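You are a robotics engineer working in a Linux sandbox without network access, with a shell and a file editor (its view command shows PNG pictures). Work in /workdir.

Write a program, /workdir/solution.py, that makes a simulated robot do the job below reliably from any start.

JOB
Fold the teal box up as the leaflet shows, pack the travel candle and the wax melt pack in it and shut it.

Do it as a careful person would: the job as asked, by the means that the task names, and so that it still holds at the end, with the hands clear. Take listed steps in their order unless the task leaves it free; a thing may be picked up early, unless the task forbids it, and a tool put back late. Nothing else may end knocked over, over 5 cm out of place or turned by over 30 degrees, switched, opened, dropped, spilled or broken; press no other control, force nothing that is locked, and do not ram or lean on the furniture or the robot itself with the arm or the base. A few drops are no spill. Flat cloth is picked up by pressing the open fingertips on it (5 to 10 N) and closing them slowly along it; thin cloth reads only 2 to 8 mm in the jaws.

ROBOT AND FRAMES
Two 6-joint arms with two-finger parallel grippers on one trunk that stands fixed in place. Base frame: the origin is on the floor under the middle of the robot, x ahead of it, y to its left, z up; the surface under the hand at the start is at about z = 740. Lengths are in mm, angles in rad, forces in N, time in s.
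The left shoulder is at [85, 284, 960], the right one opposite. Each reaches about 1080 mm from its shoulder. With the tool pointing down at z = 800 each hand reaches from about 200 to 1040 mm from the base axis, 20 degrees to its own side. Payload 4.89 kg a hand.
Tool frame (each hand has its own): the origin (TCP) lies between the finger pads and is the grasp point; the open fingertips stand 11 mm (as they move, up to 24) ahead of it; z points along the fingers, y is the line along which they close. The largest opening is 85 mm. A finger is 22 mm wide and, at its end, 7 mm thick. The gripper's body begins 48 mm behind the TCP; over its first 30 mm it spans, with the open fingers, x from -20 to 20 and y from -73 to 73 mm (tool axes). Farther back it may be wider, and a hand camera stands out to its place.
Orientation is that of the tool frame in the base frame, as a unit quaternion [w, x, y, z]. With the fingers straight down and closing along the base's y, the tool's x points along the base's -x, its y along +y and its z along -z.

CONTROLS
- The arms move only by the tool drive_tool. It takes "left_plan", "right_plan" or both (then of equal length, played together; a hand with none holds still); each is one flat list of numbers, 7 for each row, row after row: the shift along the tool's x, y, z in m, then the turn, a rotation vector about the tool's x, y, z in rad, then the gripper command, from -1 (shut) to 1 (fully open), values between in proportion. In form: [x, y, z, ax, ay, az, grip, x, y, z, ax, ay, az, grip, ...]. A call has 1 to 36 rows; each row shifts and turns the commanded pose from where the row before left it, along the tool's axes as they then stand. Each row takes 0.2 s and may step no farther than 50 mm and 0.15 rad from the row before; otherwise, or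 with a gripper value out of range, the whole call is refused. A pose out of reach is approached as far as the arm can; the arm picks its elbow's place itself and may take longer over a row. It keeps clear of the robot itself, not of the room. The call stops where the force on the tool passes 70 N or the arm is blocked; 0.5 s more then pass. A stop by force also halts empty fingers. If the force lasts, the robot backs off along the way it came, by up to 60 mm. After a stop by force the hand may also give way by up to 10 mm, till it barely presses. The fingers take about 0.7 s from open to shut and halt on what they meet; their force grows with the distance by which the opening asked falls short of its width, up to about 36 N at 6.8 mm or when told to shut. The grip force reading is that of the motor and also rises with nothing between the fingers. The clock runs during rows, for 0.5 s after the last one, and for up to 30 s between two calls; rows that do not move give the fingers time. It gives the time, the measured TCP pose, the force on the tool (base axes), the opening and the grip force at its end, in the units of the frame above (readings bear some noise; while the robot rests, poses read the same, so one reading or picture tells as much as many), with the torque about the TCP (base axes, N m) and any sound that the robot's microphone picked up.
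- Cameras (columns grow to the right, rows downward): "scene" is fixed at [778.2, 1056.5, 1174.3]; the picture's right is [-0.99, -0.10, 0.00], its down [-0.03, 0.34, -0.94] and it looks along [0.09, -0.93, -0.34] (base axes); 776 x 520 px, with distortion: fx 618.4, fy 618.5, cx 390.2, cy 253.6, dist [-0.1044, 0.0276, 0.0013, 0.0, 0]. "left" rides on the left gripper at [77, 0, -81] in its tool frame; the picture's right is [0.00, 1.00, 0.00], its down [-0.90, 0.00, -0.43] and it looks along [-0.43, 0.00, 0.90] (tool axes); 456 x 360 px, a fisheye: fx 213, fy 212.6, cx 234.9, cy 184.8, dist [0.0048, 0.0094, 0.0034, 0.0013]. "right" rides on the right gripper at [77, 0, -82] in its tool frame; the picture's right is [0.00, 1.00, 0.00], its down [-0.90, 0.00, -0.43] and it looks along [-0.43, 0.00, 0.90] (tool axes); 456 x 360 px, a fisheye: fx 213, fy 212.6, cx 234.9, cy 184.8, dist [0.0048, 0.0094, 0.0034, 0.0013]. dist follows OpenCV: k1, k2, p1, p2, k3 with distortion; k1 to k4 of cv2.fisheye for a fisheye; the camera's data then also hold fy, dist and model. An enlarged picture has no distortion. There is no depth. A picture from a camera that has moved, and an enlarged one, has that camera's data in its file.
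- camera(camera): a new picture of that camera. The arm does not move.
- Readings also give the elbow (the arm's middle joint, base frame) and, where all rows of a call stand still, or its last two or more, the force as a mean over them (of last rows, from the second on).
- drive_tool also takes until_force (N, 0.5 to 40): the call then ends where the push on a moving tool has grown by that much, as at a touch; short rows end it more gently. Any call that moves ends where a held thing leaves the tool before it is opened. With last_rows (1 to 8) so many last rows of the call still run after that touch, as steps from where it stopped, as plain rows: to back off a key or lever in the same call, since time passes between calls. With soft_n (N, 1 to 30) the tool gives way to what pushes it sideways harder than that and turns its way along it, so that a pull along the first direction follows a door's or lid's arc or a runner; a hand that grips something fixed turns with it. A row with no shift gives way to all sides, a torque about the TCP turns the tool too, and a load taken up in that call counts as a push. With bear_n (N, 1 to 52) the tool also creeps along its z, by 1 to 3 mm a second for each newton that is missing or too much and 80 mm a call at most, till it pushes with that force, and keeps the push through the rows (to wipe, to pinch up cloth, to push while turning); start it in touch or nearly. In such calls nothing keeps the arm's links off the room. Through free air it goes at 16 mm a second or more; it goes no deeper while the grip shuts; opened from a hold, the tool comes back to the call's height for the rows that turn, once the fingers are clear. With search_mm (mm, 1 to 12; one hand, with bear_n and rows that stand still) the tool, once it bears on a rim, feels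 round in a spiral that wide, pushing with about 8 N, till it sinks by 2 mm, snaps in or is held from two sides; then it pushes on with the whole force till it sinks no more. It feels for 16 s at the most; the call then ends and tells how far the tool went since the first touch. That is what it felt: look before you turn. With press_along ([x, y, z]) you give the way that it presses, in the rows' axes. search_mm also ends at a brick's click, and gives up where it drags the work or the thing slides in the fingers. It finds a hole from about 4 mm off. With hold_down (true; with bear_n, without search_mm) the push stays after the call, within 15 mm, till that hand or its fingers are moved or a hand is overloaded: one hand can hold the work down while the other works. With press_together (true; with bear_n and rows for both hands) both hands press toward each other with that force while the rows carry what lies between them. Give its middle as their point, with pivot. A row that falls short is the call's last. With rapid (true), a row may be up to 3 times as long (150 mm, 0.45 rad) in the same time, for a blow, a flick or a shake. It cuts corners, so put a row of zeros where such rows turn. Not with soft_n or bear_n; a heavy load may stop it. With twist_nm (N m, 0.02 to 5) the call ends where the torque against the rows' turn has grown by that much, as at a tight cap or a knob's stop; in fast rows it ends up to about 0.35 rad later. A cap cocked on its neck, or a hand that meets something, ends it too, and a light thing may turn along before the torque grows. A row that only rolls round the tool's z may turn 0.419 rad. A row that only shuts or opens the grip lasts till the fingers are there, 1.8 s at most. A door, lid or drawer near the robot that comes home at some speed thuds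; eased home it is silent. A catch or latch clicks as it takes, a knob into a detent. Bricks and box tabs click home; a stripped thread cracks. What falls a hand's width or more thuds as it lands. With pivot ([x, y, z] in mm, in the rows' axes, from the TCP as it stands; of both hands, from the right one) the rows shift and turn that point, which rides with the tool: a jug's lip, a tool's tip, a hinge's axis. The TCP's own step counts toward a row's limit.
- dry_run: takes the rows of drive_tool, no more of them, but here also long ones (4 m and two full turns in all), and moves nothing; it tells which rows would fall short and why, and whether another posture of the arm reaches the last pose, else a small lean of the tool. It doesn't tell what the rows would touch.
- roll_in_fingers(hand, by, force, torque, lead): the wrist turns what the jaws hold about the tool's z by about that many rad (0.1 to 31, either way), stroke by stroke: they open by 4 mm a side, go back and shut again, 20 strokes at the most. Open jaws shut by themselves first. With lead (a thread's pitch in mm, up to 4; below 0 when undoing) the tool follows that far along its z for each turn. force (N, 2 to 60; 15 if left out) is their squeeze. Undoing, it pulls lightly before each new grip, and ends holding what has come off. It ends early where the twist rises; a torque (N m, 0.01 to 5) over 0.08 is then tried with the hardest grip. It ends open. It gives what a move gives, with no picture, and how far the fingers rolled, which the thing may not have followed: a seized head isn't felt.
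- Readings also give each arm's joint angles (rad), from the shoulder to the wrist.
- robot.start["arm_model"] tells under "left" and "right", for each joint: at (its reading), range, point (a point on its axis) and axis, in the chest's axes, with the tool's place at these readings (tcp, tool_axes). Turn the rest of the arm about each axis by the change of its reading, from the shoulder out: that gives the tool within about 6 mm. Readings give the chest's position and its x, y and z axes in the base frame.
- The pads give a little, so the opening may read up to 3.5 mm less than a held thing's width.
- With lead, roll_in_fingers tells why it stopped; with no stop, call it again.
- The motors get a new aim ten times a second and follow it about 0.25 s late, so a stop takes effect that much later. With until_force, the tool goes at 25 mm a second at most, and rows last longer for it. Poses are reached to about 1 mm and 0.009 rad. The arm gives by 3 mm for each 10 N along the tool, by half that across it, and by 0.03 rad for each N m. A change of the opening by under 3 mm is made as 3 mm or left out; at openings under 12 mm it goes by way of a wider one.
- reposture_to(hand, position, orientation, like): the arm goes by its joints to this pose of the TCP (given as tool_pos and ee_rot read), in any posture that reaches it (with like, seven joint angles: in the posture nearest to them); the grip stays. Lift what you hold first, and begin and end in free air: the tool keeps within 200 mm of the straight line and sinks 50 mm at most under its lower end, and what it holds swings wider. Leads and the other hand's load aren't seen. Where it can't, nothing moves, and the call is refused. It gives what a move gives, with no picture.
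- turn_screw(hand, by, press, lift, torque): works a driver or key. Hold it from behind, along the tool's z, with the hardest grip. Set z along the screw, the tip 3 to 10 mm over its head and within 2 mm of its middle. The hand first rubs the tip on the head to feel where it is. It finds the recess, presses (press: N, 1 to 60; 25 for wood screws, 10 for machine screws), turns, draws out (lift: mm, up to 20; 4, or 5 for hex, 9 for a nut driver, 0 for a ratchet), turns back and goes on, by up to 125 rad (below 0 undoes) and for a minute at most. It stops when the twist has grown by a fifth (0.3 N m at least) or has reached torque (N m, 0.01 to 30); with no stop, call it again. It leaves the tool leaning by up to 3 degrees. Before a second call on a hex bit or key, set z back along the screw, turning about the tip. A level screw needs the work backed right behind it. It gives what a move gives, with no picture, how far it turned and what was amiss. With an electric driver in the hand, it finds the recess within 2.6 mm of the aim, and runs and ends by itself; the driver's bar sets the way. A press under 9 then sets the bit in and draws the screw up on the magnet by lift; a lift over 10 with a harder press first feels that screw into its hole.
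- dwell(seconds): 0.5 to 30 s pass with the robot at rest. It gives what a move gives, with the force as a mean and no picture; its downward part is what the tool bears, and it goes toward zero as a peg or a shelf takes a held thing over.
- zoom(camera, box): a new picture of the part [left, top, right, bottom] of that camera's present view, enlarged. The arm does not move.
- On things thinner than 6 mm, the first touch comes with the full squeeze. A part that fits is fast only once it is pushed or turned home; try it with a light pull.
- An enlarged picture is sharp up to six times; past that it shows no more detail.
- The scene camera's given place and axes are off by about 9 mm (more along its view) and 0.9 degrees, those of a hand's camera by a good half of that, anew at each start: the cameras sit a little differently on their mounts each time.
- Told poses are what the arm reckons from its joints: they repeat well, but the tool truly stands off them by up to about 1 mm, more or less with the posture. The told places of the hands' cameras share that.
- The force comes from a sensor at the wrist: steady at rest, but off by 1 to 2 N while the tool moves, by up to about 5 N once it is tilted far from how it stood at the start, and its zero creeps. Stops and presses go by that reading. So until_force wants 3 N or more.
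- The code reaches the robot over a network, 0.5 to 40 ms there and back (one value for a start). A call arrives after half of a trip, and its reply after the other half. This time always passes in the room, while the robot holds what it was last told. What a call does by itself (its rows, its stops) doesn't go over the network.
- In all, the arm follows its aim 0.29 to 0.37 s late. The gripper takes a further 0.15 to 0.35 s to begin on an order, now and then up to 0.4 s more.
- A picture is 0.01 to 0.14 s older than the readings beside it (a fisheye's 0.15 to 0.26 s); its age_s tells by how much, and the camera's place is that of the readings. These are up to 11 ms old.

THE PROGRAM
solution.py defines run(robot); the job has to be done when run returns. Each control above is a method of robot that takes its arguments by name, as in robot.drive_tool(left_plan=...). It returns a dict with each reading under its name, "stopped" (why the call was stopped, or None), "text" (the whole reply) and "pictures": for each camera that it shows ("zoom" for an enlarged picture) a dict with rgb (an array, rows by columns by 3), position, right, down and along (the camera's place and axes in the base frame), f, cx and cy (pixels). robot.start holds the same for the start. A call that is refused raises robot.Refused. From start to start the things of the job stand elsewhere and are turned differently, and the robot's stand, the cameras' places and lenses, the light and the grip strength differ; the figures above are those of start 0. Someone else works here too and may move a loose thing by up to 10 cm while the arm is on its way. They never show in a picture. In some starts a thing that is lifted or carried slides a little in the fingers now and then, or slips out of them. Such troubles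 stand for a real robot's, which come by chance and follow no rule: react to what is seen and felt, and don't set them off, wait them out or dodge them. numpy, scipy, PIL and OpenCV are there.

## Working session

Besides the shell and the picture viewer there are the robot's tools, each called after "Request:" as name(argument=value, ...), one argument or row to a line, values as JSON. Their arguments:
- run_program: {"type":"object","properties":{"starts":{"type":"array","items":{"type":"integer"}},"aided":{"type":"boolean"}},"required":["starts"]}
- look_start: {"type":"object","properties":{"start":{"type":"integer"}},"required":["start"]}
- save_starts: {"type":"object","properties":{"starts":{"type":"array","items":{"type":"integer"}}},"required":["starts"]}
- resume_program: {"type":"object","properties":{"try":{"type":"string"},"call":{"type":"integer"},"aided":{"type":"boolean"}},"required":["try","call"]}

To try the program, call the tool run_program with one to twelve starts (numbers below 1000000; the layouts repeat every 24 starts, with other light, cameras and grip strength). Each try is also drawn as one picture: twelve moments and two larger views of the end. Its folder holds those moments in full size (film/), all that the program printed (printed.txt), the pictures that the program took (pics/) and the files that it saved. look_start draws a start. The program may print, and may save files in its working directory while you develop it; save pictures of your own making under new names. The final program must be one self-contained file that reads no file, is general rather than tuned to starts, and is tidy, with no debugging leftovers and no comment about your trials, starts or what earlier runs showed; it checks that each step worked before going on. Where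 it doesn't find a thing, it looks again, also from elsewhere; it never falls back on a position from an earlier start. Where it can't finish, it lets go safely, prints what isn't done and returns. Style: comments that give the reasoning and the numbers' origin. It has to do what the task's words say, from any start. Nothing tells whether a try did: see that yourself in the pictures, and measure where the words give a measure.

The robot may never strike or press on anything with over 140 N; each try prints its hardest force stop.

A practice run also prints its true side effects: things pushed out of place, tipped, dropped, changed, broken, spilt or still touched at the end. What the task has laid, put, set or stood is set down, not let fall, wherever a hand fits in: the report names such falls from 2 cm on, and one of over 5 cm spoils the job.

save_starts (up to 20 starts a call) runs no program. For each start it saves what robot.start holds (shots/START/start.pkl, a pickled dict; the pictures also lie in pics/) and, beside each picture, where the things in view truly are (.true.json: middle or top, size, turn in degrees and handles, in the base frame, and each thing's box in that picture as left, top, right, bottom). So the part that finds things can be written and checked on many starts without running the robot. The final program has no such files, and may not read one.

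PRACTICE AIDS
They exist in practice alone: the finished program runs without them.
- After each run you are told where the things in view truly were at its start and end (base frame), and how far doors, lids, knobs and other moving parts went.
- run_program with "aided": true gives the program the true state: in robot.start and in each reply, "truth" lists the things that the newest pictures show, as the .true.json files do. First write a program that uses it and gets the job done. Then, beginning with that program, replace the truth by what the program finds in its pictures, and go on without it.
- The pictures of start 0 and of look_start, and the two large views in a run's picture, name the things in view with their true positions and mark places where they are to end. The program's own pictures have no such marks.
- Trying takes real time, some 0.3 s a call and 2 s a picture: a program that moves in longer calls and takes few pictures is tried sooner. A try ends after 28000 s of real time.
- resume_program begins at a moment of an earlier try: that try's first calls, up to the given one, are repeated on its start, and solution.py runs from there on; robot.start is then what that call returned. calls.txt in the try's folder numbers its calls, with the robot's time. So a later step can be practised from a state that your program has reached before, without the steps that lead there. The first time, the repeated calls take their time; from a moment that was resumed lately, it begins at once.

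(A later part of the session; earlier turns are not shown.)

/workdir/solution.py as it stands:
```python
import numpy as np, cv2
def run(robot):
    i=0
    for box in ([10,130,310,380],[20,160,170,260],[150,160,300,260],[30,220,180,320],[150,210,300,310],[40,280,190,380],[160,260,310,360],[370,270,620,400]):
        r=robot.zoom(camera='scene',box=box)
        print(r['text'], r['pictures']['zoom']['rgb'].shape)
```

View /workdir/pics/leaf.png

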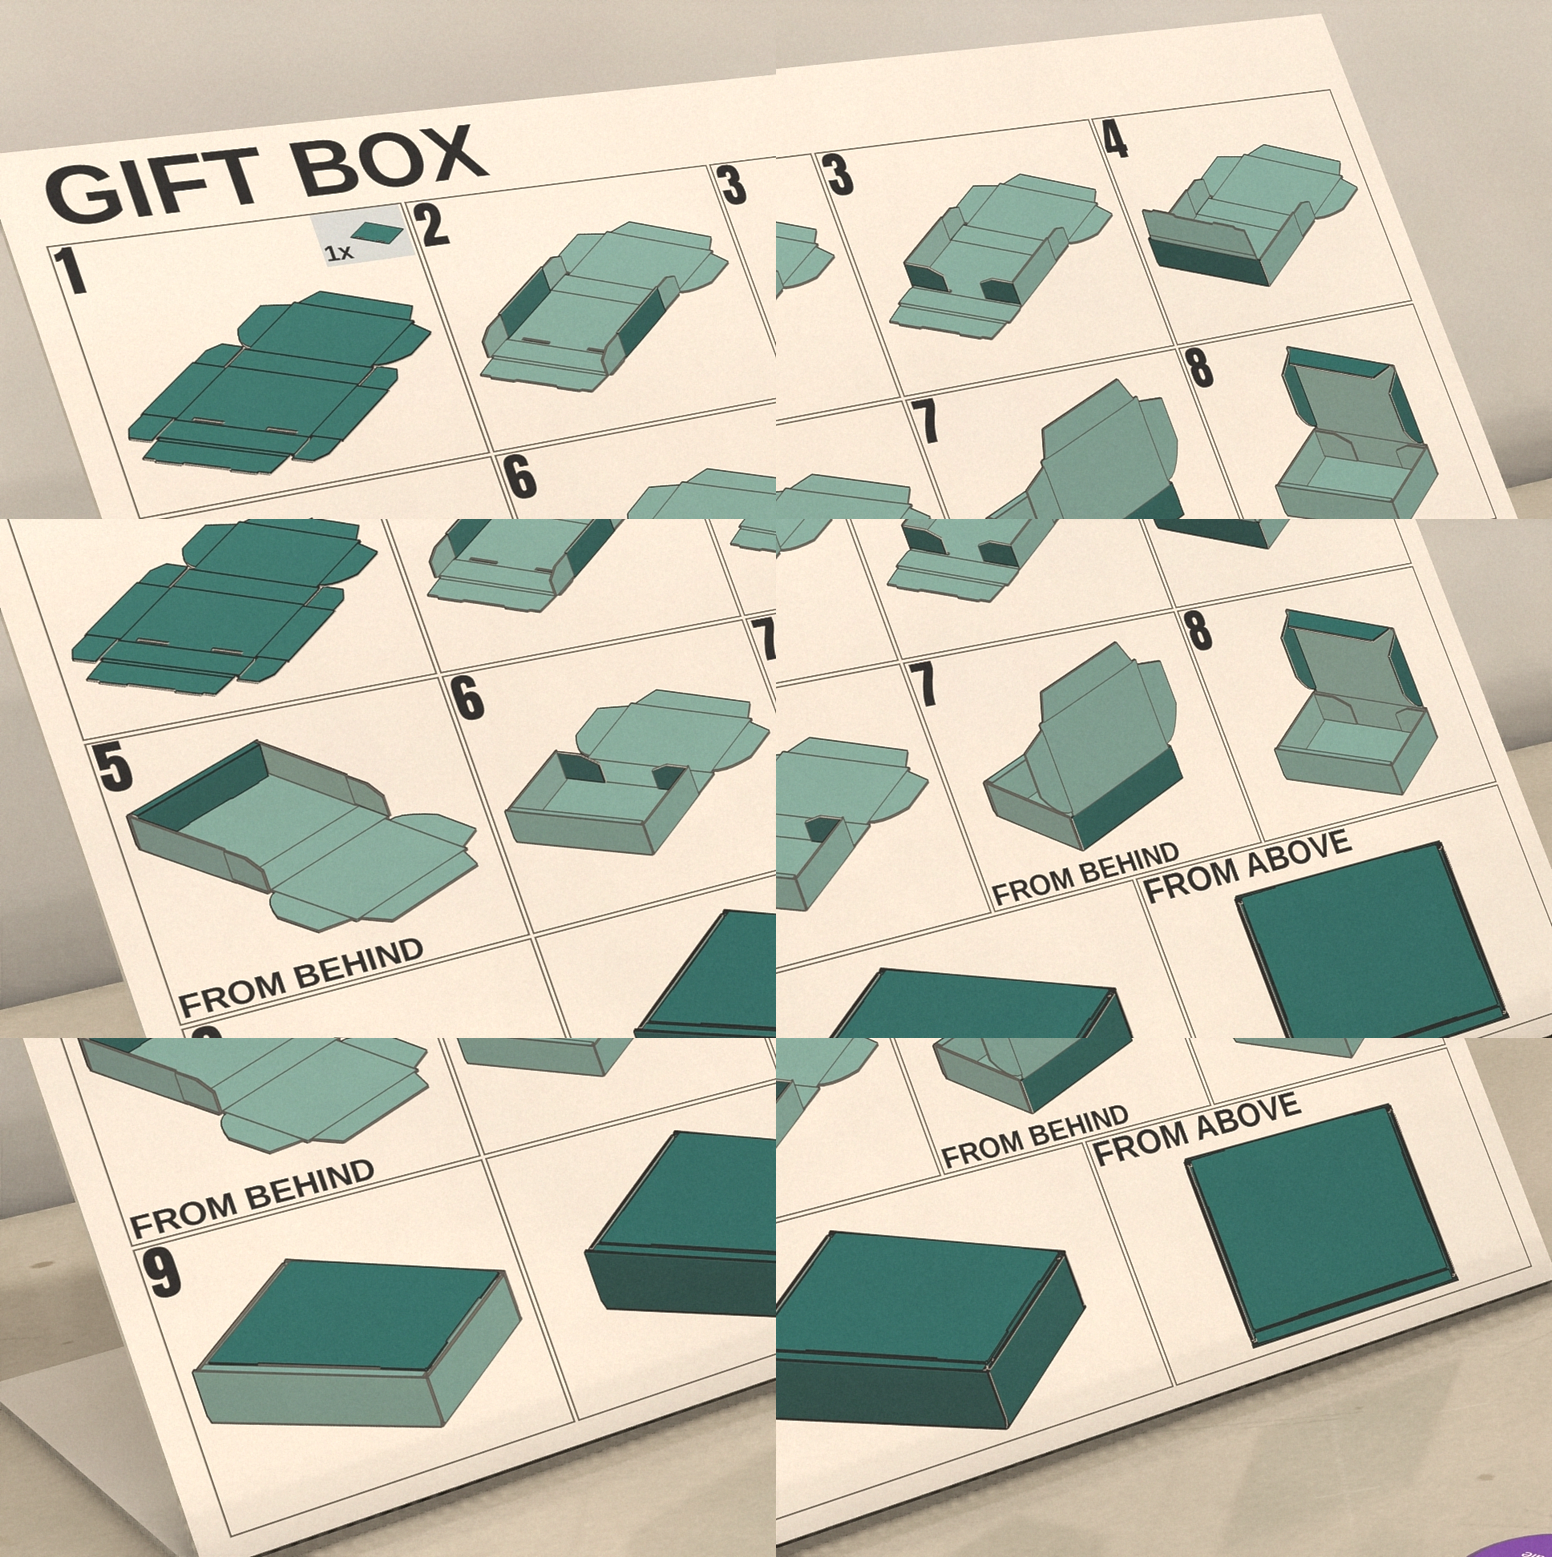

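```bash
cd /workdir; mkdir -p dev; cat > dev/lib0.py <<'EOF'
import numpy as np, cv2, json, pickle
from scipy.spatial.transform import Rotation as Rot, Slerp
def q2R(q): return Rot.from_quat([q[1],q[2],q[3],q[0]]).as_matrix()
def R2q(R):
    q=Rot.from_matrix(R).as_quat(); return [float(q[3]),float(q[0]),float(q[1]),float(q[2])]
def Rz(a): return Rot.from_rotvec([0,0,a]).as_matrix()
DOWN=np.diag([-1.,1,-1])
def rows_to(p0,R0,p1,R1,g,step=45,turn=0.14,n=None):
    rv=Rot.from_matrix(R0.T@R1).as_rotvec()
    if n is None: n=max(1,int(np.ceil(max(np.linalg.norm(p1-p0)/step,np.linalg.norm(rv)/turn))))
    out=[];R=R0
    for i in range(n):
        out.append(list(R.T@(p1-p0)/n/1000)+list(rv/n)+[g]); R=R@Rot.from_rotvec(rv/n).as_matrix()
    return out
def flat(rows): return [float(x) for r in rows for x in r]
EOF
cat dev/lib0.py > solution.py; cat >> solution.py <<'EOF'
def run(robot):
    s=robot.start
    print(json.dumps(s['truth'])[:600])
    p=np.array(s['right_tool_pos']);R=q2R(s['right_ee_rot'])
    # camera looks straight down: tilt tool
    Rt=DOWN@Rot.from_rotvec([0,0.445,0]).as_matrix()
    for cam in ([735,-40,1040],[760,100,1040]):
        pt=np.array(cam)-Rt@np.array([77,0,-82])
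        r=robot.drive_tool(right_plan=flat(rows_to(p,R,pt,Rt,1)))
        print(r['text']); print(r.keys(), r['pictures'].keys())
        p,R=pt,Rt
        r=robot.camera(camera='right')
        for box in ([120,60,350,240],[130,70,240,160],[230,70,340,160],[130,150,240,240],[230,150,340,240]):
            r=robot.zoom(camera='right',box=box)
            print(r['text'])
    pickle.dump(r['truth'],open('truth.pkl','wb'))
EOF
```

```text
(no output)
```

Request:
run_program(
  starts=[12],
  aided=true,
)

```text
start 12: the program ran to its end; ended at 3 s after 14 calls; force stops 0; side effects: none; picture: runs/004_start12/film.png
truly, at the start (base frame, mm): teal box middle [734.0, -19.0, 741.0], turned -18.0 degrees; travel candle middle [760.0, 417.0, 754.0], turned 16.0 degrees; teal box inside top [735.0, -17.0, 743.0], turned -18.0 degrees; wax melt pack middle [990.0, -10.0, 751.0], turned 146.0 degrees; teal box inner wall middle [694.0, -145.0, 741.0], turned to 0.0 degrees (shut 90.0, open 0.0); teal box wall top middle [701.0, -122.0, 741.0], turned to -0.0 degrees (shut 90.0, open 0.0); teal box front wall middle [709.0, -99.0, 741.0], turned to -0.0 degrees (shut 90.0, open 0.0); teal box left front ear middle [611.0, -70.0, 741.0], turned to -0.0 degrees (shut 90.0, open 0.0); teal box right front ear middle [805.0, -132.0, 741.0], turned to -0.0 degrees (shut 90.0, open 0.0); teal box left side middle [637.0, 12.0, 741.0], turned to 0.0 degrees (shut 90.0, open 0.0); teal box right side middle [832.0, -50.0, 741.0], turned to 0.0 degrees (shut 90.0, open 0.0); teal box left lid wing middle [697.0, 168.0, 741.0], turned to 0.0 degrees (shut 90.0, open 0.0); teal box back wall middle [760.0, 62.0, 741.0], turned to -0.0 degrees (shut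 90.0, open 0.0); teal box lid flap middle [807.0, 209.0, 741.0], turned to 0.0 degrees (shut 90.0, open 0.0); teal box left back ear middle [663.0, 92.0, 741.0], turned to 0.0 degrees (shut 90.0, open 0.0); teal box right back ear middle [857.0, 30.0, 741.0], turned to 0.0 degrees (shut 90.0, open 0.0)
truly, at the end (base frame, mm): teal box middle [734.0, -19.0, 741.0], turned -18.0 degrees; travel candle middle [760.0, 417.0, 754.0], turned 16.0 degrees; teal box inside top [735.0, -17.0, 743.0], turned -18.0 degrees; wax melt pack middle [990.0, -10.0, 751.0], turned 146.0 degrees; teal box right side middle [832.0, -50.0, 741.0], turned to 0.0 degrees (shut 90.0, open 0.0); teal box front wall middle [709.0, -99.0, 741.0], turned to -0.0 degrees (shut 90.0, open 0.0); teal box right front ear middle [805.0, -132.0, 741.0], turned to -0.0 degrees (shut 90.0, open 0.0); teal box wall top middle [701.0, -122.0, 741.0], turned to -0.0 degrees (shut 90.0, open 0.0); teal box back wall middle [760.0, 62.0, 741.0], turned to -0.0 degrees (shut 90.0, open 0.0); teal box right back ear middle [857.0, 30.0, 741.0], turned to 0.0 degrees (shut 90.0, open 0.0); teal box inner wall middle [694.0, -145.0, 741.0], turned to 0.0 degrees (shut 90.0, open 0.0); teal box left side middle [637.0, 12.0, 741.0], turned to 0.0 degrees (shut 90.0, open 0.0); teal box left front ear middle [611.0, -70.0, 741.0], turned to -0.0 degrees (shut 90.0, open 0.0); teal box left back ear middle [663.0, 92.0, 741.0], turned to 0.0 degrees (shut 90.0, open 0.0); teal box lid middle [784.0, 138.0, 741.0], turned to -0.0 degrees (shut 90.0, open 0.0); teal box right lid wing middle [873.0, 112.0, 741.0], turned to 0.0 degrees (shut 90.0, open 0.0)
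truly, parts that move: teal box inner wall turns from 90 (shut) to 0 (open) degrees: 0 at the start, 0 to 0 on the way, 0 at the end; teal box wall top turns from 90 (shut) to 0 (open) degrees: -0 at the start, -0 to -0 on the way, -0 at the end; teal box front wall turns from 90 (shut) to 0 (open) degrees: -0 at the start, -0 to -0 on the way, -0 at the end; teal box left front ear turns from 90 (shut) to 0 (open) degrees: -0 at the start, -0 to -0 on the way, -0 at the end; teal box right front ear turns from 90 (shut) to 0 (open) degrees: -0 at the start, -0 to -0 on the way, -0 at the end; teal box left side turns from 90 (shut) to 0 (open) degrees: 0 at the start, 0 to 0 on the way, 0 at the end; teal box right side turns from 90 (shut) to 0 (open) degrees: 0 at the start, 0 to 0 on the way, 0 at the end; teal box left lid wing turns from 90 (shut) to 0 (open) degrees: 0 at the start, 0 to 0 on the way, 0 at the end
: [0.2, -0.2, 959.9]
chest axes: [[1.0, 0.0001, -0.0001], [-0.0001, 1.0, 0.0001], [0.0001, -0.0001, 1.0]]
dict_keys(['stopped', 'text', 'time', 'left_tool_pos', 'left_ee_rot', 'left_ft_force', 'left_ft_torque', 'left_grip_width', 'left_finger_force', 'left_joint angles', 'left_elbow', 'right_tool_pos', 'right_ee_rot', 'right_ft_force', 'right_ft_torque', 'right_grip_width', 'right_finger_force', 'right_joint angles', 'right_elbow', 'right hand out of reach, approached as far as the arm can', "right joints allow a turn about the tool's z of", 'chest position', 'chest axes', 'truth', 'pictures']) dict_keys([])
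1.56 times; it has an f, cx and cy of its own
3.42 times; it has an f, cx and cy of its own
3.42 times; it has an f, cx and cy of its own
3.73 times; it has an f, cx and cy of its own
3.73 times; it has an f, cx and cy of its own
time: 2.9
left_tool_pos: [658.8, 407.0, 1037.6]
left_ee_rot: [-0.001, 0.002, 1.0, 0.0]
left_ft_force: [0.1, 0.1, -0.5]
left_ft_torque: [-0.01, 0.03, 0.0]
left_grip_width: 85.2
left_finger_force: 0.0
left_joint angles: [-0.204, 0.244, 0.0, 1.564, 1.808, 1.573, -0.206]
left_elbow: [161.9, 434.0, 1371.9]
right_tool_pos: [762.0, -43.8, 935.3]
right_ee_rot: [-0.209, 0.0, 0.978, 0.001]
right_ft_force: [0.8, -0.3, 0.4]
right_ft_torque: [0.06, 0.09, 0.02]
right_grip_width: 85.2
right_finger_force: 0.0
right_joint angles: [0.286, 1.269, 0.0, 0.019, 0.885, 1.452, 0.262]
right_elbow: [447.0, -298.8, 1086.1]
right hand out of reach, approached as far as the arm can: row 1 (row 1: joint 3 at its end (1 is at the shoulder); short by 32.0 mm and 0.0 rad)
right joints allow a turn about the tool's z of: [2.793, -3.316]
chest position: [0.1, -0.2, 959.9]
chest axes: [[1.0, 0.0, 0.0], [0.0, 1.0, 0.0], [0.0, 0.0, 1.0]]
dict_keys(['stopped', 'text', 'time', 'left_tool_pos', 'left_ee_rot', 'left_ft_force', 'left_ft_torque', 'left_grip_width', 'left_finger_force', 'left_joint angles', 'left_elbow', 'right_tool_pos', 'right_ee_rot', 'right_ft_force', 'right_ft_torque', 'right_grip_width', 'right_finger_force', 'right_joint angles', 'right_elbow', 'right hand out of reach, approached as far as the arm can', "right joints allow a turn about the tool's z of", 'chest position', 'chest axes', 'truth', 'pictures']) dict_keys([])
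1.56 times; it has an f, cx and cy of its own
3.42 times; it has an f, cx and cy of its own
3.42 times; it has an f, cx and cy of its own
3.73 times; it has an f, cx and cy of its own
3.73 times; it has an f, cx and cy of its own
```

```bash
cd /workdir; head -c 2500 runs/004_start12/printed.txt; ls runs/004_start12 runs/004_start12/pics; cat > dev/vis.py <<'EOF'
import numpy as np, cv2, json
def project(c,P):
    P=np.asarray(P,float)-np.array(c['position'])
    x=P@np.array(c['right']);y=P@np.array(c['down']);z=P@np.array(c['along'])
    a=x/z;b=y/z;f=c['f'];fy=c.get('fy',f);m=c.get('model');d=c.get('dist')
    if m=='fisheye':
        r=np.hypot(x,y);t=np.arctan2(r,z);td=t*(1+d[0]*t**2+d[1]*t**4+d[2]*t**6+d[3]*t**8)
        a=x/np.maximum(r,1e-9)*td;b=y/np.maximum(r,1e-9)*td
    elif d is not None:
        r2=a*a+b*b;k=1+d[0]*r2+d[1]*r2**2+d[4]*r2**3
        a,b=a*k+2*d[2]*a*b+d[3]*(r2+2*a*a),b*k+d[2]*(r2+2*b*b)+2*d[3]*a*b
    return np.stack([f*a+c['cx'],fy*b+c['cy']],-1)
def rect(fn,c0,yaw,xr,yr,s,z=743):
    c=json.load(open(fn[:-4]+'.json'));im=cv2.imread(fn)
    X,Y=np.meshgrid(np.arange(xr[0],xr[1],1/s),np.arange(yr[1],yr[0],-1/s))
    ca,sa=np.cos(yaw),np.sin(yaw)
    P=np.stack([c0[0]+ca*X-sa*Y,c0[1]+sa*X+ca*Y,np.full_like(X,z)],-1)
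    uv=project(c,P).astype(np.float32)
    return cv2.remap(im,uv[...,0],uv[...,1],cv2.INTER_CUBIC)
EOF
python3 -c "
import sys;sys.path.insert(0,'dev')
from vis import *
import glob
f=sorted(glob.glob('runs/004_start12/pics/*zoom.png'))
print(f, cv2.imread(f[0]).shape, open(f[0][:-4]+'.json').read())
cv2.imwrite('pics/a.png',np.vstack([np.hstack([cv2.imread(x)[:350,:440] for x in f[i:i+3]]) for i in (0,3)]))
"
```

```text
[{"name": "teal box", "centre": [734.0, -19.0, 741.0], "size": [163.0, 128.0, 3.0], "yaw": -18.0, "tilt": 0, "foot_top_z": [740.0, 743.0]}, {"name": "travel candle", "centre": [760.0, 417.0, 754.0], "size": [53.0, 53.0, 28.0], "yaw": 16.0, "tilt": 0, "foot_top_z": [740.0, 768.0]}, {"name": "teal box inside", "top": [735.0, -17.0, 743.0], "size": [136.0, 91.0], "yaw": -18.0}, {"name": "wax melt pack", "centre": [990.0, -10.0, 751.0], "size": [42.0, 80.0, 22.0], "yaw": 146.0, "tilt": 0, "foot_top_z": [740.0, 762.0]}, {"name": "teal box inner wall", "centre": [694.0, -145.0, 741.0], "handles": [[
time: 2.0
left_tool_pos: [658.9, 406.9, 1037.5]
left_ee_rot: [-0.001, 0.002, 1.0, 0.0]
left_ft_force: [0.5, -0.3, -0.8]
left_ft_torque: [0.05, 0.08, 0.01]
left_grip_width: 85.2
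left_finger_force: 0.1
left_joint angles: [-0.204, 0.244, 0.0, 1.564, 1.808, 1.573, -0.206]
left_elbow: [161.9, 434.0, 1371.9]
right_tool_pos: [762.9, -47.8, 934.8]
right_ee_rot: [-0.21, 0.0, 0.978, 0.001]
right_ft_force: [0.8, -0.3, 0.2]
right_ft_torque: [0.06, 0.11, 0.03]
right_grip_width: 85.2
right_finger_force: 0.1
right_joint angles: [0.283, 1.258, 0.0, 0.042, 0.894, 1.456, 0.258]
right_elbow: [446.9, -300.9, 1091.1]
right hand out of reach, approached as far as the arm can: row 5 (row 5: joint 3 at its end (1 is at the shoulder); short by 10.0 mm and 0.017 rad)
right joints allow a turn about the tool's z of: [2.793, -3.316]
chest position: [0.2, -0.2, 959.9]
chest axes: [[1.0, 0.0001, -0.0001], [-0.0001, 1.0, 0.0001], [0.0001, -0.0001, 1.0]]
dict_keys(['stopped', 'text', 'time', 'left_tool_pos', 'left_ee_rot', 'left_ft_force', 'left_ft_torque', 'left_grip_width', 'left_finger_force', 'left_joint angles', 'left_elbow', 'right_tool_pos', 'right_ee_rot', 'right_ft_force', 'right_ft_torque', 'right_grip_width', 'right_finger_force', 'right_joint angles', 'right_elbow', 'right hand out of reach, approached as far as the arm can', "right joints allow a turn about the tool's z of", 'chest position', 'chest axes', 'truth', 'pictures']) dict_keys([])
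1.56 times; it has an f, cx and cy of its own
3.42 times; it has an f, cx and cy of its own
3.42 times; it has an f, cx and cy of its own
3.73 times; it has an f, cx and cy of its own
3.73 times; it has an f, cx and cy of its own
time: 2.9
left_tool_pos: [658.8, 407.0, 1037.6]
left_ee_rot: [-0.001, 0.002, 1.0, 0.0]
left_ft_force: [0.1, 0.1, -0.5]
left_ft_torque: [-0.01, 0.03, 0.0]
left_grip_width: 85.2
left_finger_force: 0.0
left_joint angles: [-0.runs/004_start12:
calls.txt
film
film.png
pics
printed.txt
solution.py
truth.pkl

runs/004_start12/pics:
000_left.json
000_left.png
000_right.json
000_right.png
000_scene.json
000_scene.png
002_right.json
002_right.png
003_zoom.json
003_zoom.png
004_zoom.json
004_zoom.png
005_zoom.json
005_zoom.png
006_zoom.json
006_zoom.png
007_zoom.json
007_zoom.png
009_right.json
009_right.png
010_zoom.json
010_zoom.png
011_zoom.json
011_zoom.png
012_zoom.json
012_zoom.png
013_zoom.json
013_zoom.png
014_zoom.json
014_zoom.png
['runs/004_start12/pics/003_zoom.png', 'runs/004_start12/pics/004_zoom.png', 'runs/004_start12/pics/005_zoom.png', 'runs/004_start12/pics/006_zoom.png', 'runs/004_start12/pics/007_zoom.png', 'runs/004_start12/pics/010_zoom.png', 'runs/004_start12/pics/011_zoom.png', 'runs/004_start12/pics/012_zoom.png', 'runs/004_start12/pics/013_zoom.png', 'runs/004_start12/pics/014_zoom.png'] (456, 456, 3) {"position": [725.9, -48.0, 1041.4], "right": [0.0005, 1.0, -0.0004], "down": [0.9998, -0.0005, 0.0207], "along": [0.0207, -0.0004, -0.9998], "f": 332.7, "cx": 227.5, "cy": 302.7, "age_s": 0.176}
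```

View /workdir/pics/a.png

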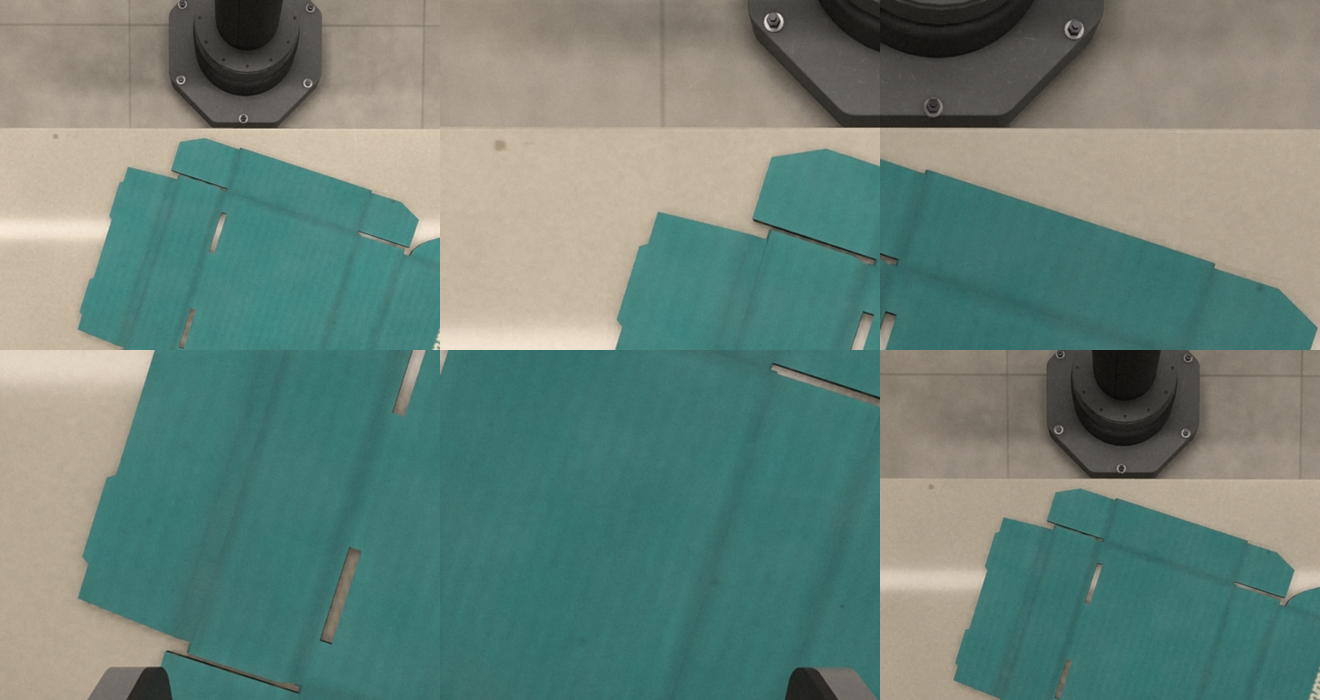

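```bash
cd /workdir; python3 -c "
import json,numpy as np,collections
acc=collections.defaultdict(list)
for s in range(24):
    T={}
    for c in ['scene','left','right']:
        for t in json.load(open(f'shots/{s}/pics/000_{c}.true.json'))['things']:
            T[t['name']]=t
    b=T['teal box'];a=np.radians(b['yaw']);c=np.array(b['centre'])
    R=np.array([[np.cos(a),-np.sin(a),0],[np.sin(a),np.cos(a),0],[0,0,1]])
    for k,t in T.items():
        if 'pivot' in t:
            acc[k,'pivot'].append((np.array(t['pivot'])-c)@R)
            acc[k,'centre'].append((np.array(t['centre'])-c)@R)
            acc[k,'axis'].append(np.array(t['axis'])@R)
            if 'handles' in t: acc[k,'h'].append((np.array(t['handles'][0])-c)@R)
        if 'top' in t: acc[k,'top'].append((np.array(t['top'])-c)@R)
for k in sorted(acc): print(k,np.round(np.mean(acc[k],0),1),np.round(np.std(acc[k],0),1),len(acc[k]))
"
cat dev/lib0.py > solution.py; cat >> solution.py <<'EOF'
def run(robot):
    s=robot.start
    p=np.array(s['right_tool_pos']);R=q2R(s['right_ee_rot'])
    Rt=DOWN@Rot.from_rotvec([0,0.445,0]).as_matrix()
    c=np.array([666.,-178,0]);a=np.radians(139);B=Rz(a)
    for loc in ([-60,-90],[60,-90],[-60,40],[60,40],[-55,180],[55,180]):
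        cam=c+B@np.array(loc+[920])+[25,0,0]
        pt=np.array(cam)-Rt@np.array([77,0,-82])
        r=robot.drive_tool(right_plan=flat(rows_to(p,R,pt,Rt,1)))
        print(r['right_tool_pos'],pt,r['stopped'])
        p,R=pt,Rt
        robot.dwell(seconds=0.5)
        r=robot.zoom(camera='right',box=[135,60,335,250])
EOF
```

```text
('teal box back wall', 'axis') [1. 0. 0.] [0. 0. 0.] 23
('teal box back wall', 'centre') [-0.1 84.8  0. ] [0.6 0.4 0. ] 23
('teal box back wall', 'pivot') [-0.1 64.   0. ] [0.5 0.3 0. ] 23
('teal box front wall', 'axis') [-1. -0.  0.] [0. 0. 0.] 21
('teal box front wall', 'centre') [  0.2 -84.8   0. ] [0.6 0.4 0. ] 21
('teal box front wall', 'pivot') [  0.1 -64.    0. ] [0.5 0.3 0. ] 21
('teal box inner wall', 'axis') [-1. -0.  0.] [0. 0. 0.] 21
('teal box inner wall', 'centre') [ 1.000e-01 -1.322e+02  0.000e+00] [0.7 0.4 0. ] 21
('teal box inner wall', 'h') [   0.3 -144.2    0. ] [0.7 0.4 0. ] 21
('teal box inner wall', 'pivot') [ 1.000e-01 -1.121e+02  0.000e+00] [0.6 0.4 0. ] 21
('teal box inside', 'top') [0.1 1.7 2. ] [0.4 0.4 0. ] 24
('teal box left back ear', 'axis') [1. 0. 0.] [0. 0. 0.] 21
('teal box left back ear', 'centre') [-102.    83.8    0. ] [0.6 0.7 0. ] 21
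('teal box left back ear', 'h') [-93.5 100.9   0. ] [0.6 0.5 0. ] 21
('teal box left back ear', 'pivot') [-102.7   60.4    0. ] [0.5 0.4 0. ] 21
('teal box left front ear', 'axis') [-1. -0.  0.] [0. 0. 0.] 20
('teal box left front ear', 'centre') [-101.8  -86.6    0. ] [0.6 0.5 0. ] 20
('teal box left front ear', 'h') [ -93.3 -106.     0. ] [0.6 0.5 0. ] 20
('teal box left front ear', 'pivot') [-102.7  -61.     0. ] [0.6 0.4 0. ] 20
('teal box left lid wing', 'axis') [-0.  1.  0.] [0. 0. 0.] 14
('teal box left lid wing', 'centre') [-92.4 166.6   0. ] [0.7 0.5 0. ] 14
('teal box left lid wing', 'h') [-102.3  175.6    0. ] [0.8 0.4 0. ] 14
('teal box left lid wing', 'pivot') [-77.2 164.2   0. ] [0.7 0.5 0. ] 14
('teal box left side', 'axis') [-0.  1.  0.] [0. 0. 0.] 20
('teal box left side', 'centre') [-102.    -0.3    0. ] [0.4 0.5 0. ] 20
('teal box left side', 'pivot') [-81.4  -0.1   0. ] [0.4 0.6 0. ] 20
('teal box lid', 'axis') [1. 0. 0.] [0. 0. 0.] 14
('teal box lid', 'centre') [ -0.3 164.4   0. ] [0.9 0.5 0. ] 14
('teal box lid', 'pivot') [ -0.2 105.2   0. ] [0.5 0.4 0. ] 14
('teal box lid flap', 'axis') [1. 0. 0.] [0. 0. 0.] 14
('teal box lid flap', 'centre') [ -0.4 239.1   0. ] [1.  0.3 0. ] 14
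('teal box lid flap', 'h') [ -0.5 248.1   0. ] [1.1 0.4 0. ] 14
('teal box lid flap', 'pivot') [ -0.5 223.    0. ] [1.  0.4 0. ] 14
('teal box right back ear', 'axis') [1. 0. 0.] [0. 0. 0.] 21
('teal box right back ear', 'centre') [101.8  84.1   0. ] [0.4 0.4 0. ] 21
('teal box right back ear', 'h') [ 97.7 101.2   0. ] [0.5 0.5 0. ] 21
('teal box right back ear', 'pivot') [102.7  60.7   0. ] [0.5 0.5 0. ] 21
('teal box right front ear', 'axis') [-1. -0.  0.] [0. 0. 0.] 19
('teal box right front ear', 'centre') [102.  -86.4   0. ] [0.6 0.6 0. ] 19
('teal box right front ear', 'h') [  98.  -105.8    0. ] [0.6 0.6 0. ] 19
('teal box right front ear', 'pivot') [102.8 -60.7   0. ] [0.4 0.5 0. ] 19
('teal box right lid wing', 'axis') [ 0. -1.  0.] [0. 0. 0.] 16
('teal box right lid wing', 'centre') [ 91.8 167.    0. ] [0.9 0.6 0. ] 16
('teal box right lid wing', 'h') [101.8 176.    0. ] [0.8 0.5 0. ] 16
('teal box right lid wing', 'pivot') [ 76.9 164.4   0. ] [0.7 0.4 0. ] 16
('teal box right side', 'axis') [ 0. -1.  0.] [0. 0. 0.] 21
('teal box right side', 'centre') [1.022e+02 1.000e-01 0.000e+00] [0.4 0.4 0. ] 21
('teal box right side', 'pivot') [81.5  0.1  0. ] [0.3 0.5 0. ] 21
('teal box wall top', 'axis') [-1. -0.  0.] [0. 0. 0.] 22
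('teal box wall top', 'centre') [ 1.000e-01 -1.087e+02  0.000e+00] [0.7 0.3 0. ] 22
('teal box wall top', 'pivot') [   0.  -105.1    0. ] [0.5 0.4 0. ] 22
```

Request:
run_program(
  starts=[9],
)

```text
start 9: the program ran to its end; ended at 17 s after 18 calls; force stops 0; side effects: none; picture: runs/005_start9/film.png
truly, at the start (base frame, mm): teal box middle [666.0, -178.0, 741.0], turned 139.0 degrees; travel candle middle [949.0, -58.0, 754.0], turned 122.0 degrees; teal box inside top [665.0, -179.0, 743.0], turned 139.0 degrees; wax melt pack middle [957.0, -256.0, 751.0], turned -150.0 degrees; teal box lid flap middle [510.0, -359.0, 741.0], turned to 0.0 degrees (shut 90.0, open 0.0); teal box lid middle [559.0, -303.0, 741.0], turned to -0.0 degrees (shut 90.0, open 0.0); teal box right lid wing middle [487.0, -244.0, 741.0], turned to 0.0 degrees (shut 90.0, open 0.0); teal box left lid wing middle [627.0, -365.0, 741.0], turned to 0.0 degrees (shut 90.0, open 0.0); teal box back wall middle [611.0, -242.0, 741.0], turned to -0.0 degrees (shut 90.0, open 0.0); teal box right back ear middle [534.0, -175.0, 741.0], turned to 0.0 degrees (shut 90.0, open 0.0); teal box left back ear middle [688.0, -308.0, 741.0], turned to 0.0 degrees (shut 90.0, open 0.0); teal box right side middle [589.0, -111.0, 741.0], turned to 0.0 degrees (shut 90.0, open 0.0); teal box right front ear middle [645.0, -46.0, 741.0], turned to -0.0 degrees (shut 90.0, open 0.0); teal box left side middle [743.0, -245.0, 741.0], turned to 0.0 degrees (shut 90.0, open 0.0); teal box front wall middle [721.0, -114.0, 741.0], turned to -0.0 degrees (shut 90.0, open 0.0); teal box wall top middle [737.0, -96.0, 741.0], turned to -0.0 degrees (shut 90.0, open 0.0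)
truly, at the end (base frame, mm): teal box middle [666.0, -178.0, 741.0], turned 139.0 degrees; travel candle middle [949.0, -58.0, 754.0], turned 122.0 degrees; teal box inside top [665.0, -179.0, 743.0], turned 139.0 degrees; wax melt pack middle [957.0, -256.0, 751.0], turned -150.0 degrees; teal box lid middle [559.0, -303.0, 741.0], turned to -0.0 degrees (shut 90.0, open 0.0); teal box back wall middle [611.0, -242.0, 741.0], turned to -0.0 degrees (shut 90.0, open 0.0); teal box right lid wing middle [487.0, -244.0, 741.0], turned to 0.0 degrees (shut 90.0, open 0.0); teal box lid flap middle [510.0, -359.0, 741.0], turned to 0.0 degrees (shut 90.0, open 0.0); teal box left lid wing middle [627.0, -365.0, 741.0], turned to 0.0 degrees (shut 90.0, open 0.0); teal box right back ear middle [534.0, -175.0, 741.0], turned to 0.0 degrees (shut 90.0, open 0.0); teal box left back ear middle [688.0, -308.0, 741.0], turned to 0.0 degrees (shut 90.0, open 0.0); teal box right side middle [589.0, -111.0, 741.0], turned to 0.0 degrees (shut 90.0, open 0.0); teal box left side middle [743.0, -245.0, 741.0], turned to 0.0 degrees (shut 90.0, open 0.0); teal box front wall middle [721.0, -114.0, 741.0], turned to -0.0 degrees (shut 90.0, open 0.0); teal box right front ear middle [645.0, -46.0, 741.0], turned to -0.0 degrees (shut 90.0, open 0.0); teal box wall top middle [737.0, -96.0, 741.0], turned to -0.0 degrees (shut 90.0, open 0.0)
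truly, parts that move: teal box lid flap turns from 90 (shut) to 0 (open) degrees: 0 at the start, 0 to 0 on the way, 0 at the end; teal box lid turns from 90 (shut) to 0 (open) degrees: -0 at the start, -0 to -0 on the way, -0 at the end; teal box right lid wing turns from 90 (shut) to 0 (open) degrees: 0 at the start, 0 to 0 on the way, 0 at the end; teal box left lid wing turns from 90 (shut) to 0 (open) degrees: 0 at the start, 0 to 0 on the way, 0 at the end; teal box back wall turns from 90 (shut) to 0 (open) degrees: -0 at the start, -0 to -0 on the way, -0 at the end; teal box right back ear turns from 90 (shut) to 0 (open) degrees: 0 at the start, 0 to 0 on the way, 0 at the end; teal box left back ear turns from 90 (shut) to 0 (open) degrees: 0 at the start, 0 to 0 on the way, 0 at the end; teal box right side turns from 90 (shut) to 0 (open) degrees: 0 at the start, 0 to 0 on the way, 0 at the end
[825.8, -150.6, 813.5] [ 829.53136247 -149.43967952  812.84066865] None
[735.6, -72.7, 813.6] [738.96621285 -70.71259604 812.84066865] None
[741.0, -249.9, 812.8] [ 744.2436887  -247.55192495  812.84066865] None
[650.5, -170.7, 812.3] [ 653.67853908 -168.82484147  812.84066865] None
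[645.4, -352.4, 812.4] [ 648.62187674 -349.93097103  812.84066865] None
[562.4, -279.1, 811.8] [ 565.60382292 -277.76447785  812.84066865] None
```

```bash
cd /workdir; python3 -c "
import sys;sys.path.insert(0,'dev')
from vis import *
import glob
f=sorted(glob.glob('runs/005_start9/pics/*zoom.png'))
S=3.5
out=None
locs=([-60,-90],[60,-90],[-60,40],[60,40],[-55,180],[55,180])
X,Y=np.meshgrid(np.arange(-140,140,1/S),np.arange(270,-170,-1/S))
ims=[rect(x,[666,-178],np.radians(139),(-140,140),(-170,270),S) for x in f]
D=np.stack([np.hypot(X-l[0],Y-l[1])+1000*(im.max(2)<10) for l,im in zip(locs,ims)])
k=D.argmin(0);out=np.zeros_like(ims[0])
for i in range(6): out[k==i]=ims[i][k==i]
for x in range(-140,141,20):
    cv2.line(out,(int((x+140)*S),0),(int((x+140)*S),8),(0,0,255));cv2.putText(out,str(x),(int((x+140)*S)-10,20),0,0.35,(0,0,255))
for y in range(-160,270,20):
    cv2.line(out,(0,int((270-y)*S)),(8,int((270-y)*S)),(0,0,255));cv2.putText(out,str(y),(10,int((270-y)*S)+4),0,0.35,(0,0,255))
cv2.imwrite('pics/blank.png',out)
"
```

```text
(no output)
```

View /workdir/pics/blank.png

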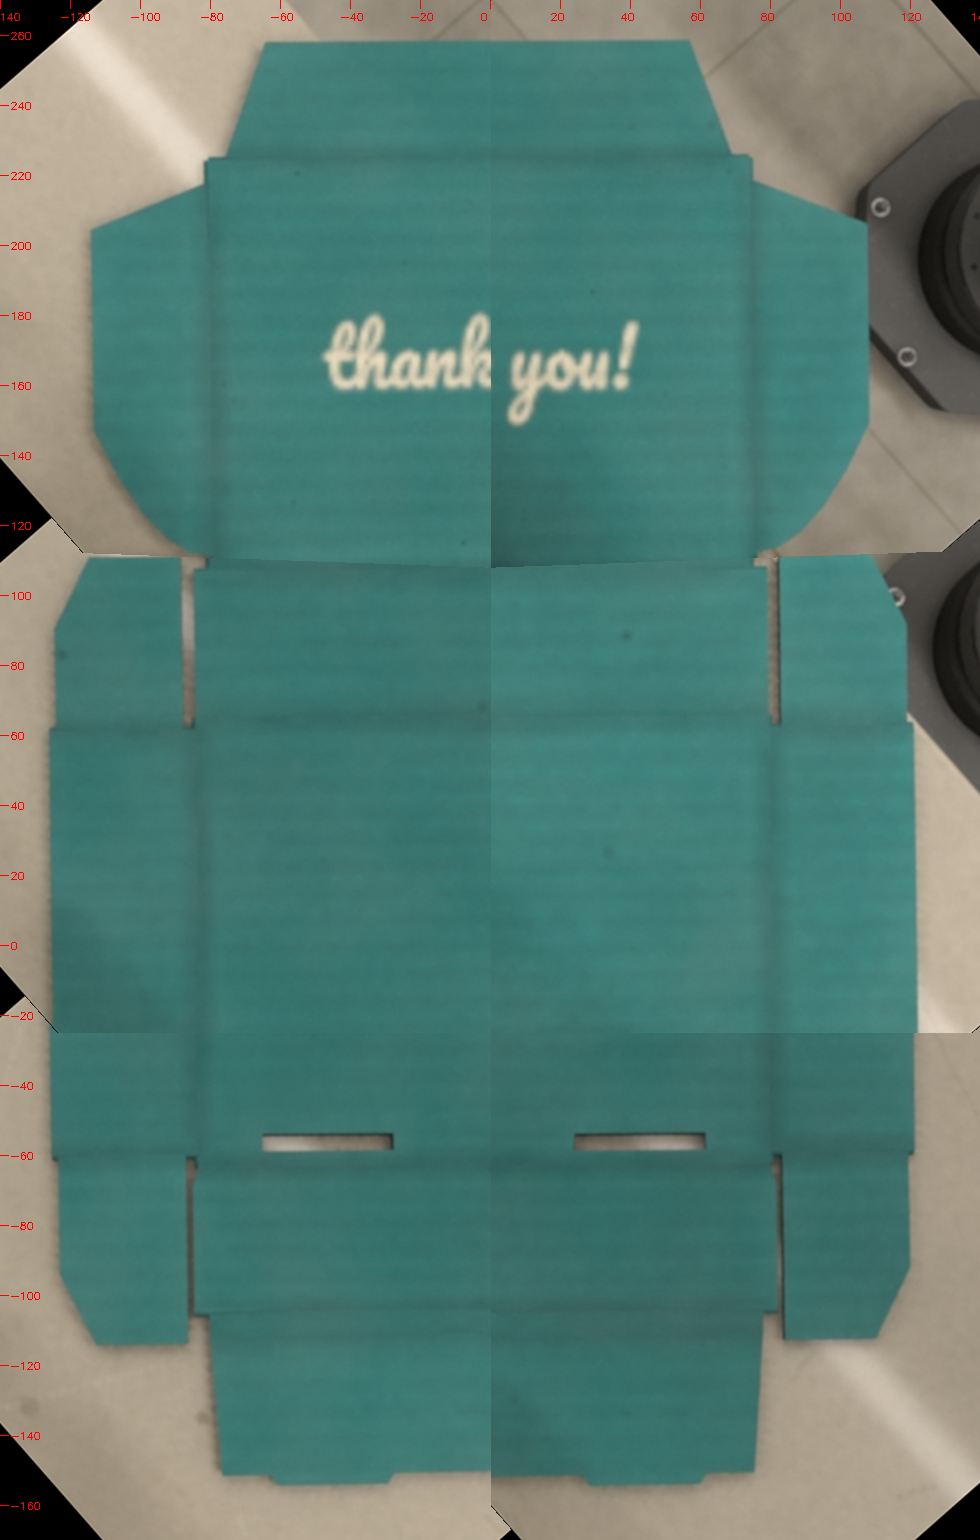

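```bash
cd /workdir; python3 -c "
import importlib
for m in ['matplotlib','numba','scipy','cv2','skimage']:
    try: print(m, importlib.import_module(m).__version__)
    except Exception as e: print(m,'none')
"; python3 --version
cat dev/lib0.py > solution.py; cat >> solution.py <<'EOF'
def run(robot):
    s=robot.start
    def show(tag,r): print(tag,r['time'],r['right_tool_pos'],r['right_ee_rot'],r['right_ft_force'],r['right_ft_torque'],r['right_grip_width'],r['stopped'],[k for k in r if k not in s])
    show('start',s)
    r=robot.drive_tool(right_plan=[0,0,0,0,0,0,1]);show('zero',r)
    r=robot.drive_tool(right_plan=[0,0,0.04,0,0,0,1]*2);show('down80',r)
    r=robot.dwell(seconds=1);show('dwell',r)
    r=robot.drive_tool(right_plan=[0,0,0,0,0,0,1]);show('zero',r)
    r=robot.drive_tool(right_plan=[0,0,0,0,0,0,1]);show('zero',r)
    r=robot.drive_tool(right_plan=[0.02,0,0,0,0,0,1]*2);show('x-40',r)
    r=robot.drive_tool(right_plan=[0.0,0.02,0,0,0,0.1,-1]*2);show('turn',r)
    r=robot.drive_tool(right_plan=[0,0,0,0,0,0,-1]);show('zero',r)
    r=robot.drive_tool(right_plan=[0,0,0.04,0,0,0,-1]*3);show('down120',r)
    r=robot.drive_tool(right_plan=[0,0,0.005,0,0,0,-1]*10,until_force=5);show('touch',r);print(r['text'])
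    for i in range(2):
        r=robot.drive_tool(right_plan=[0,0,0,0,0,0,-1]*3);show('zero',r)
    for i in range(3):
        r=robot.drive_tool(right_plan=[0,0,0.001,0,0,0,-1]);show('1mm',r)
    r=robot.drive_tool(left_plan=[0,0,0.001,0,0,0,1]);show('other',r)
    for i in range(8):
        r=robot.drive_tool(right_plan=[0,0,-0.001,0,0,0,-1]);show('-1mm',r)
    r=robot.drive_tool(right_plan=[0,0,0,0,0,0,-1]*8,bear_n=8,hold_down=True);show('bear',r);print(r['text'])
    r=robot.drive_tool(left_plan=[0,0,0.001,0,0,0,1]);show('other',r)
    r=robot.drive_tool(right_plan=[0,0,-0.01,0,0,0,-1]);show('-10mm',r)
    # gripper portraits
    from math import pi
    for g in (-1,-0.5,0,0.5,1):
        r=robot.drive_tool(right_plan=[0,0,-0.005,0,0,0,g]+[0,0,0,0,0,0,g]*5);show(g,r)
        c=s['pictures']['scene'];P=np.array(r['right_tool_pos'])+[0,0,70]-c['position']
        u=c['cx']+c['f']*(P@c['right'])/(P@c['along']);v=c['cy']+c['f']*(P@c['down'])/(P@c['along'])
        robot.zoom(camera='scene',box=[int(u-165),int(v-110),int(u+165),int(v+110)])
EOF
```

```text
matplotlib none
numba none
scipy 1.16.1
cv2 4.12.0
skimage none
Python 3.13.15
```

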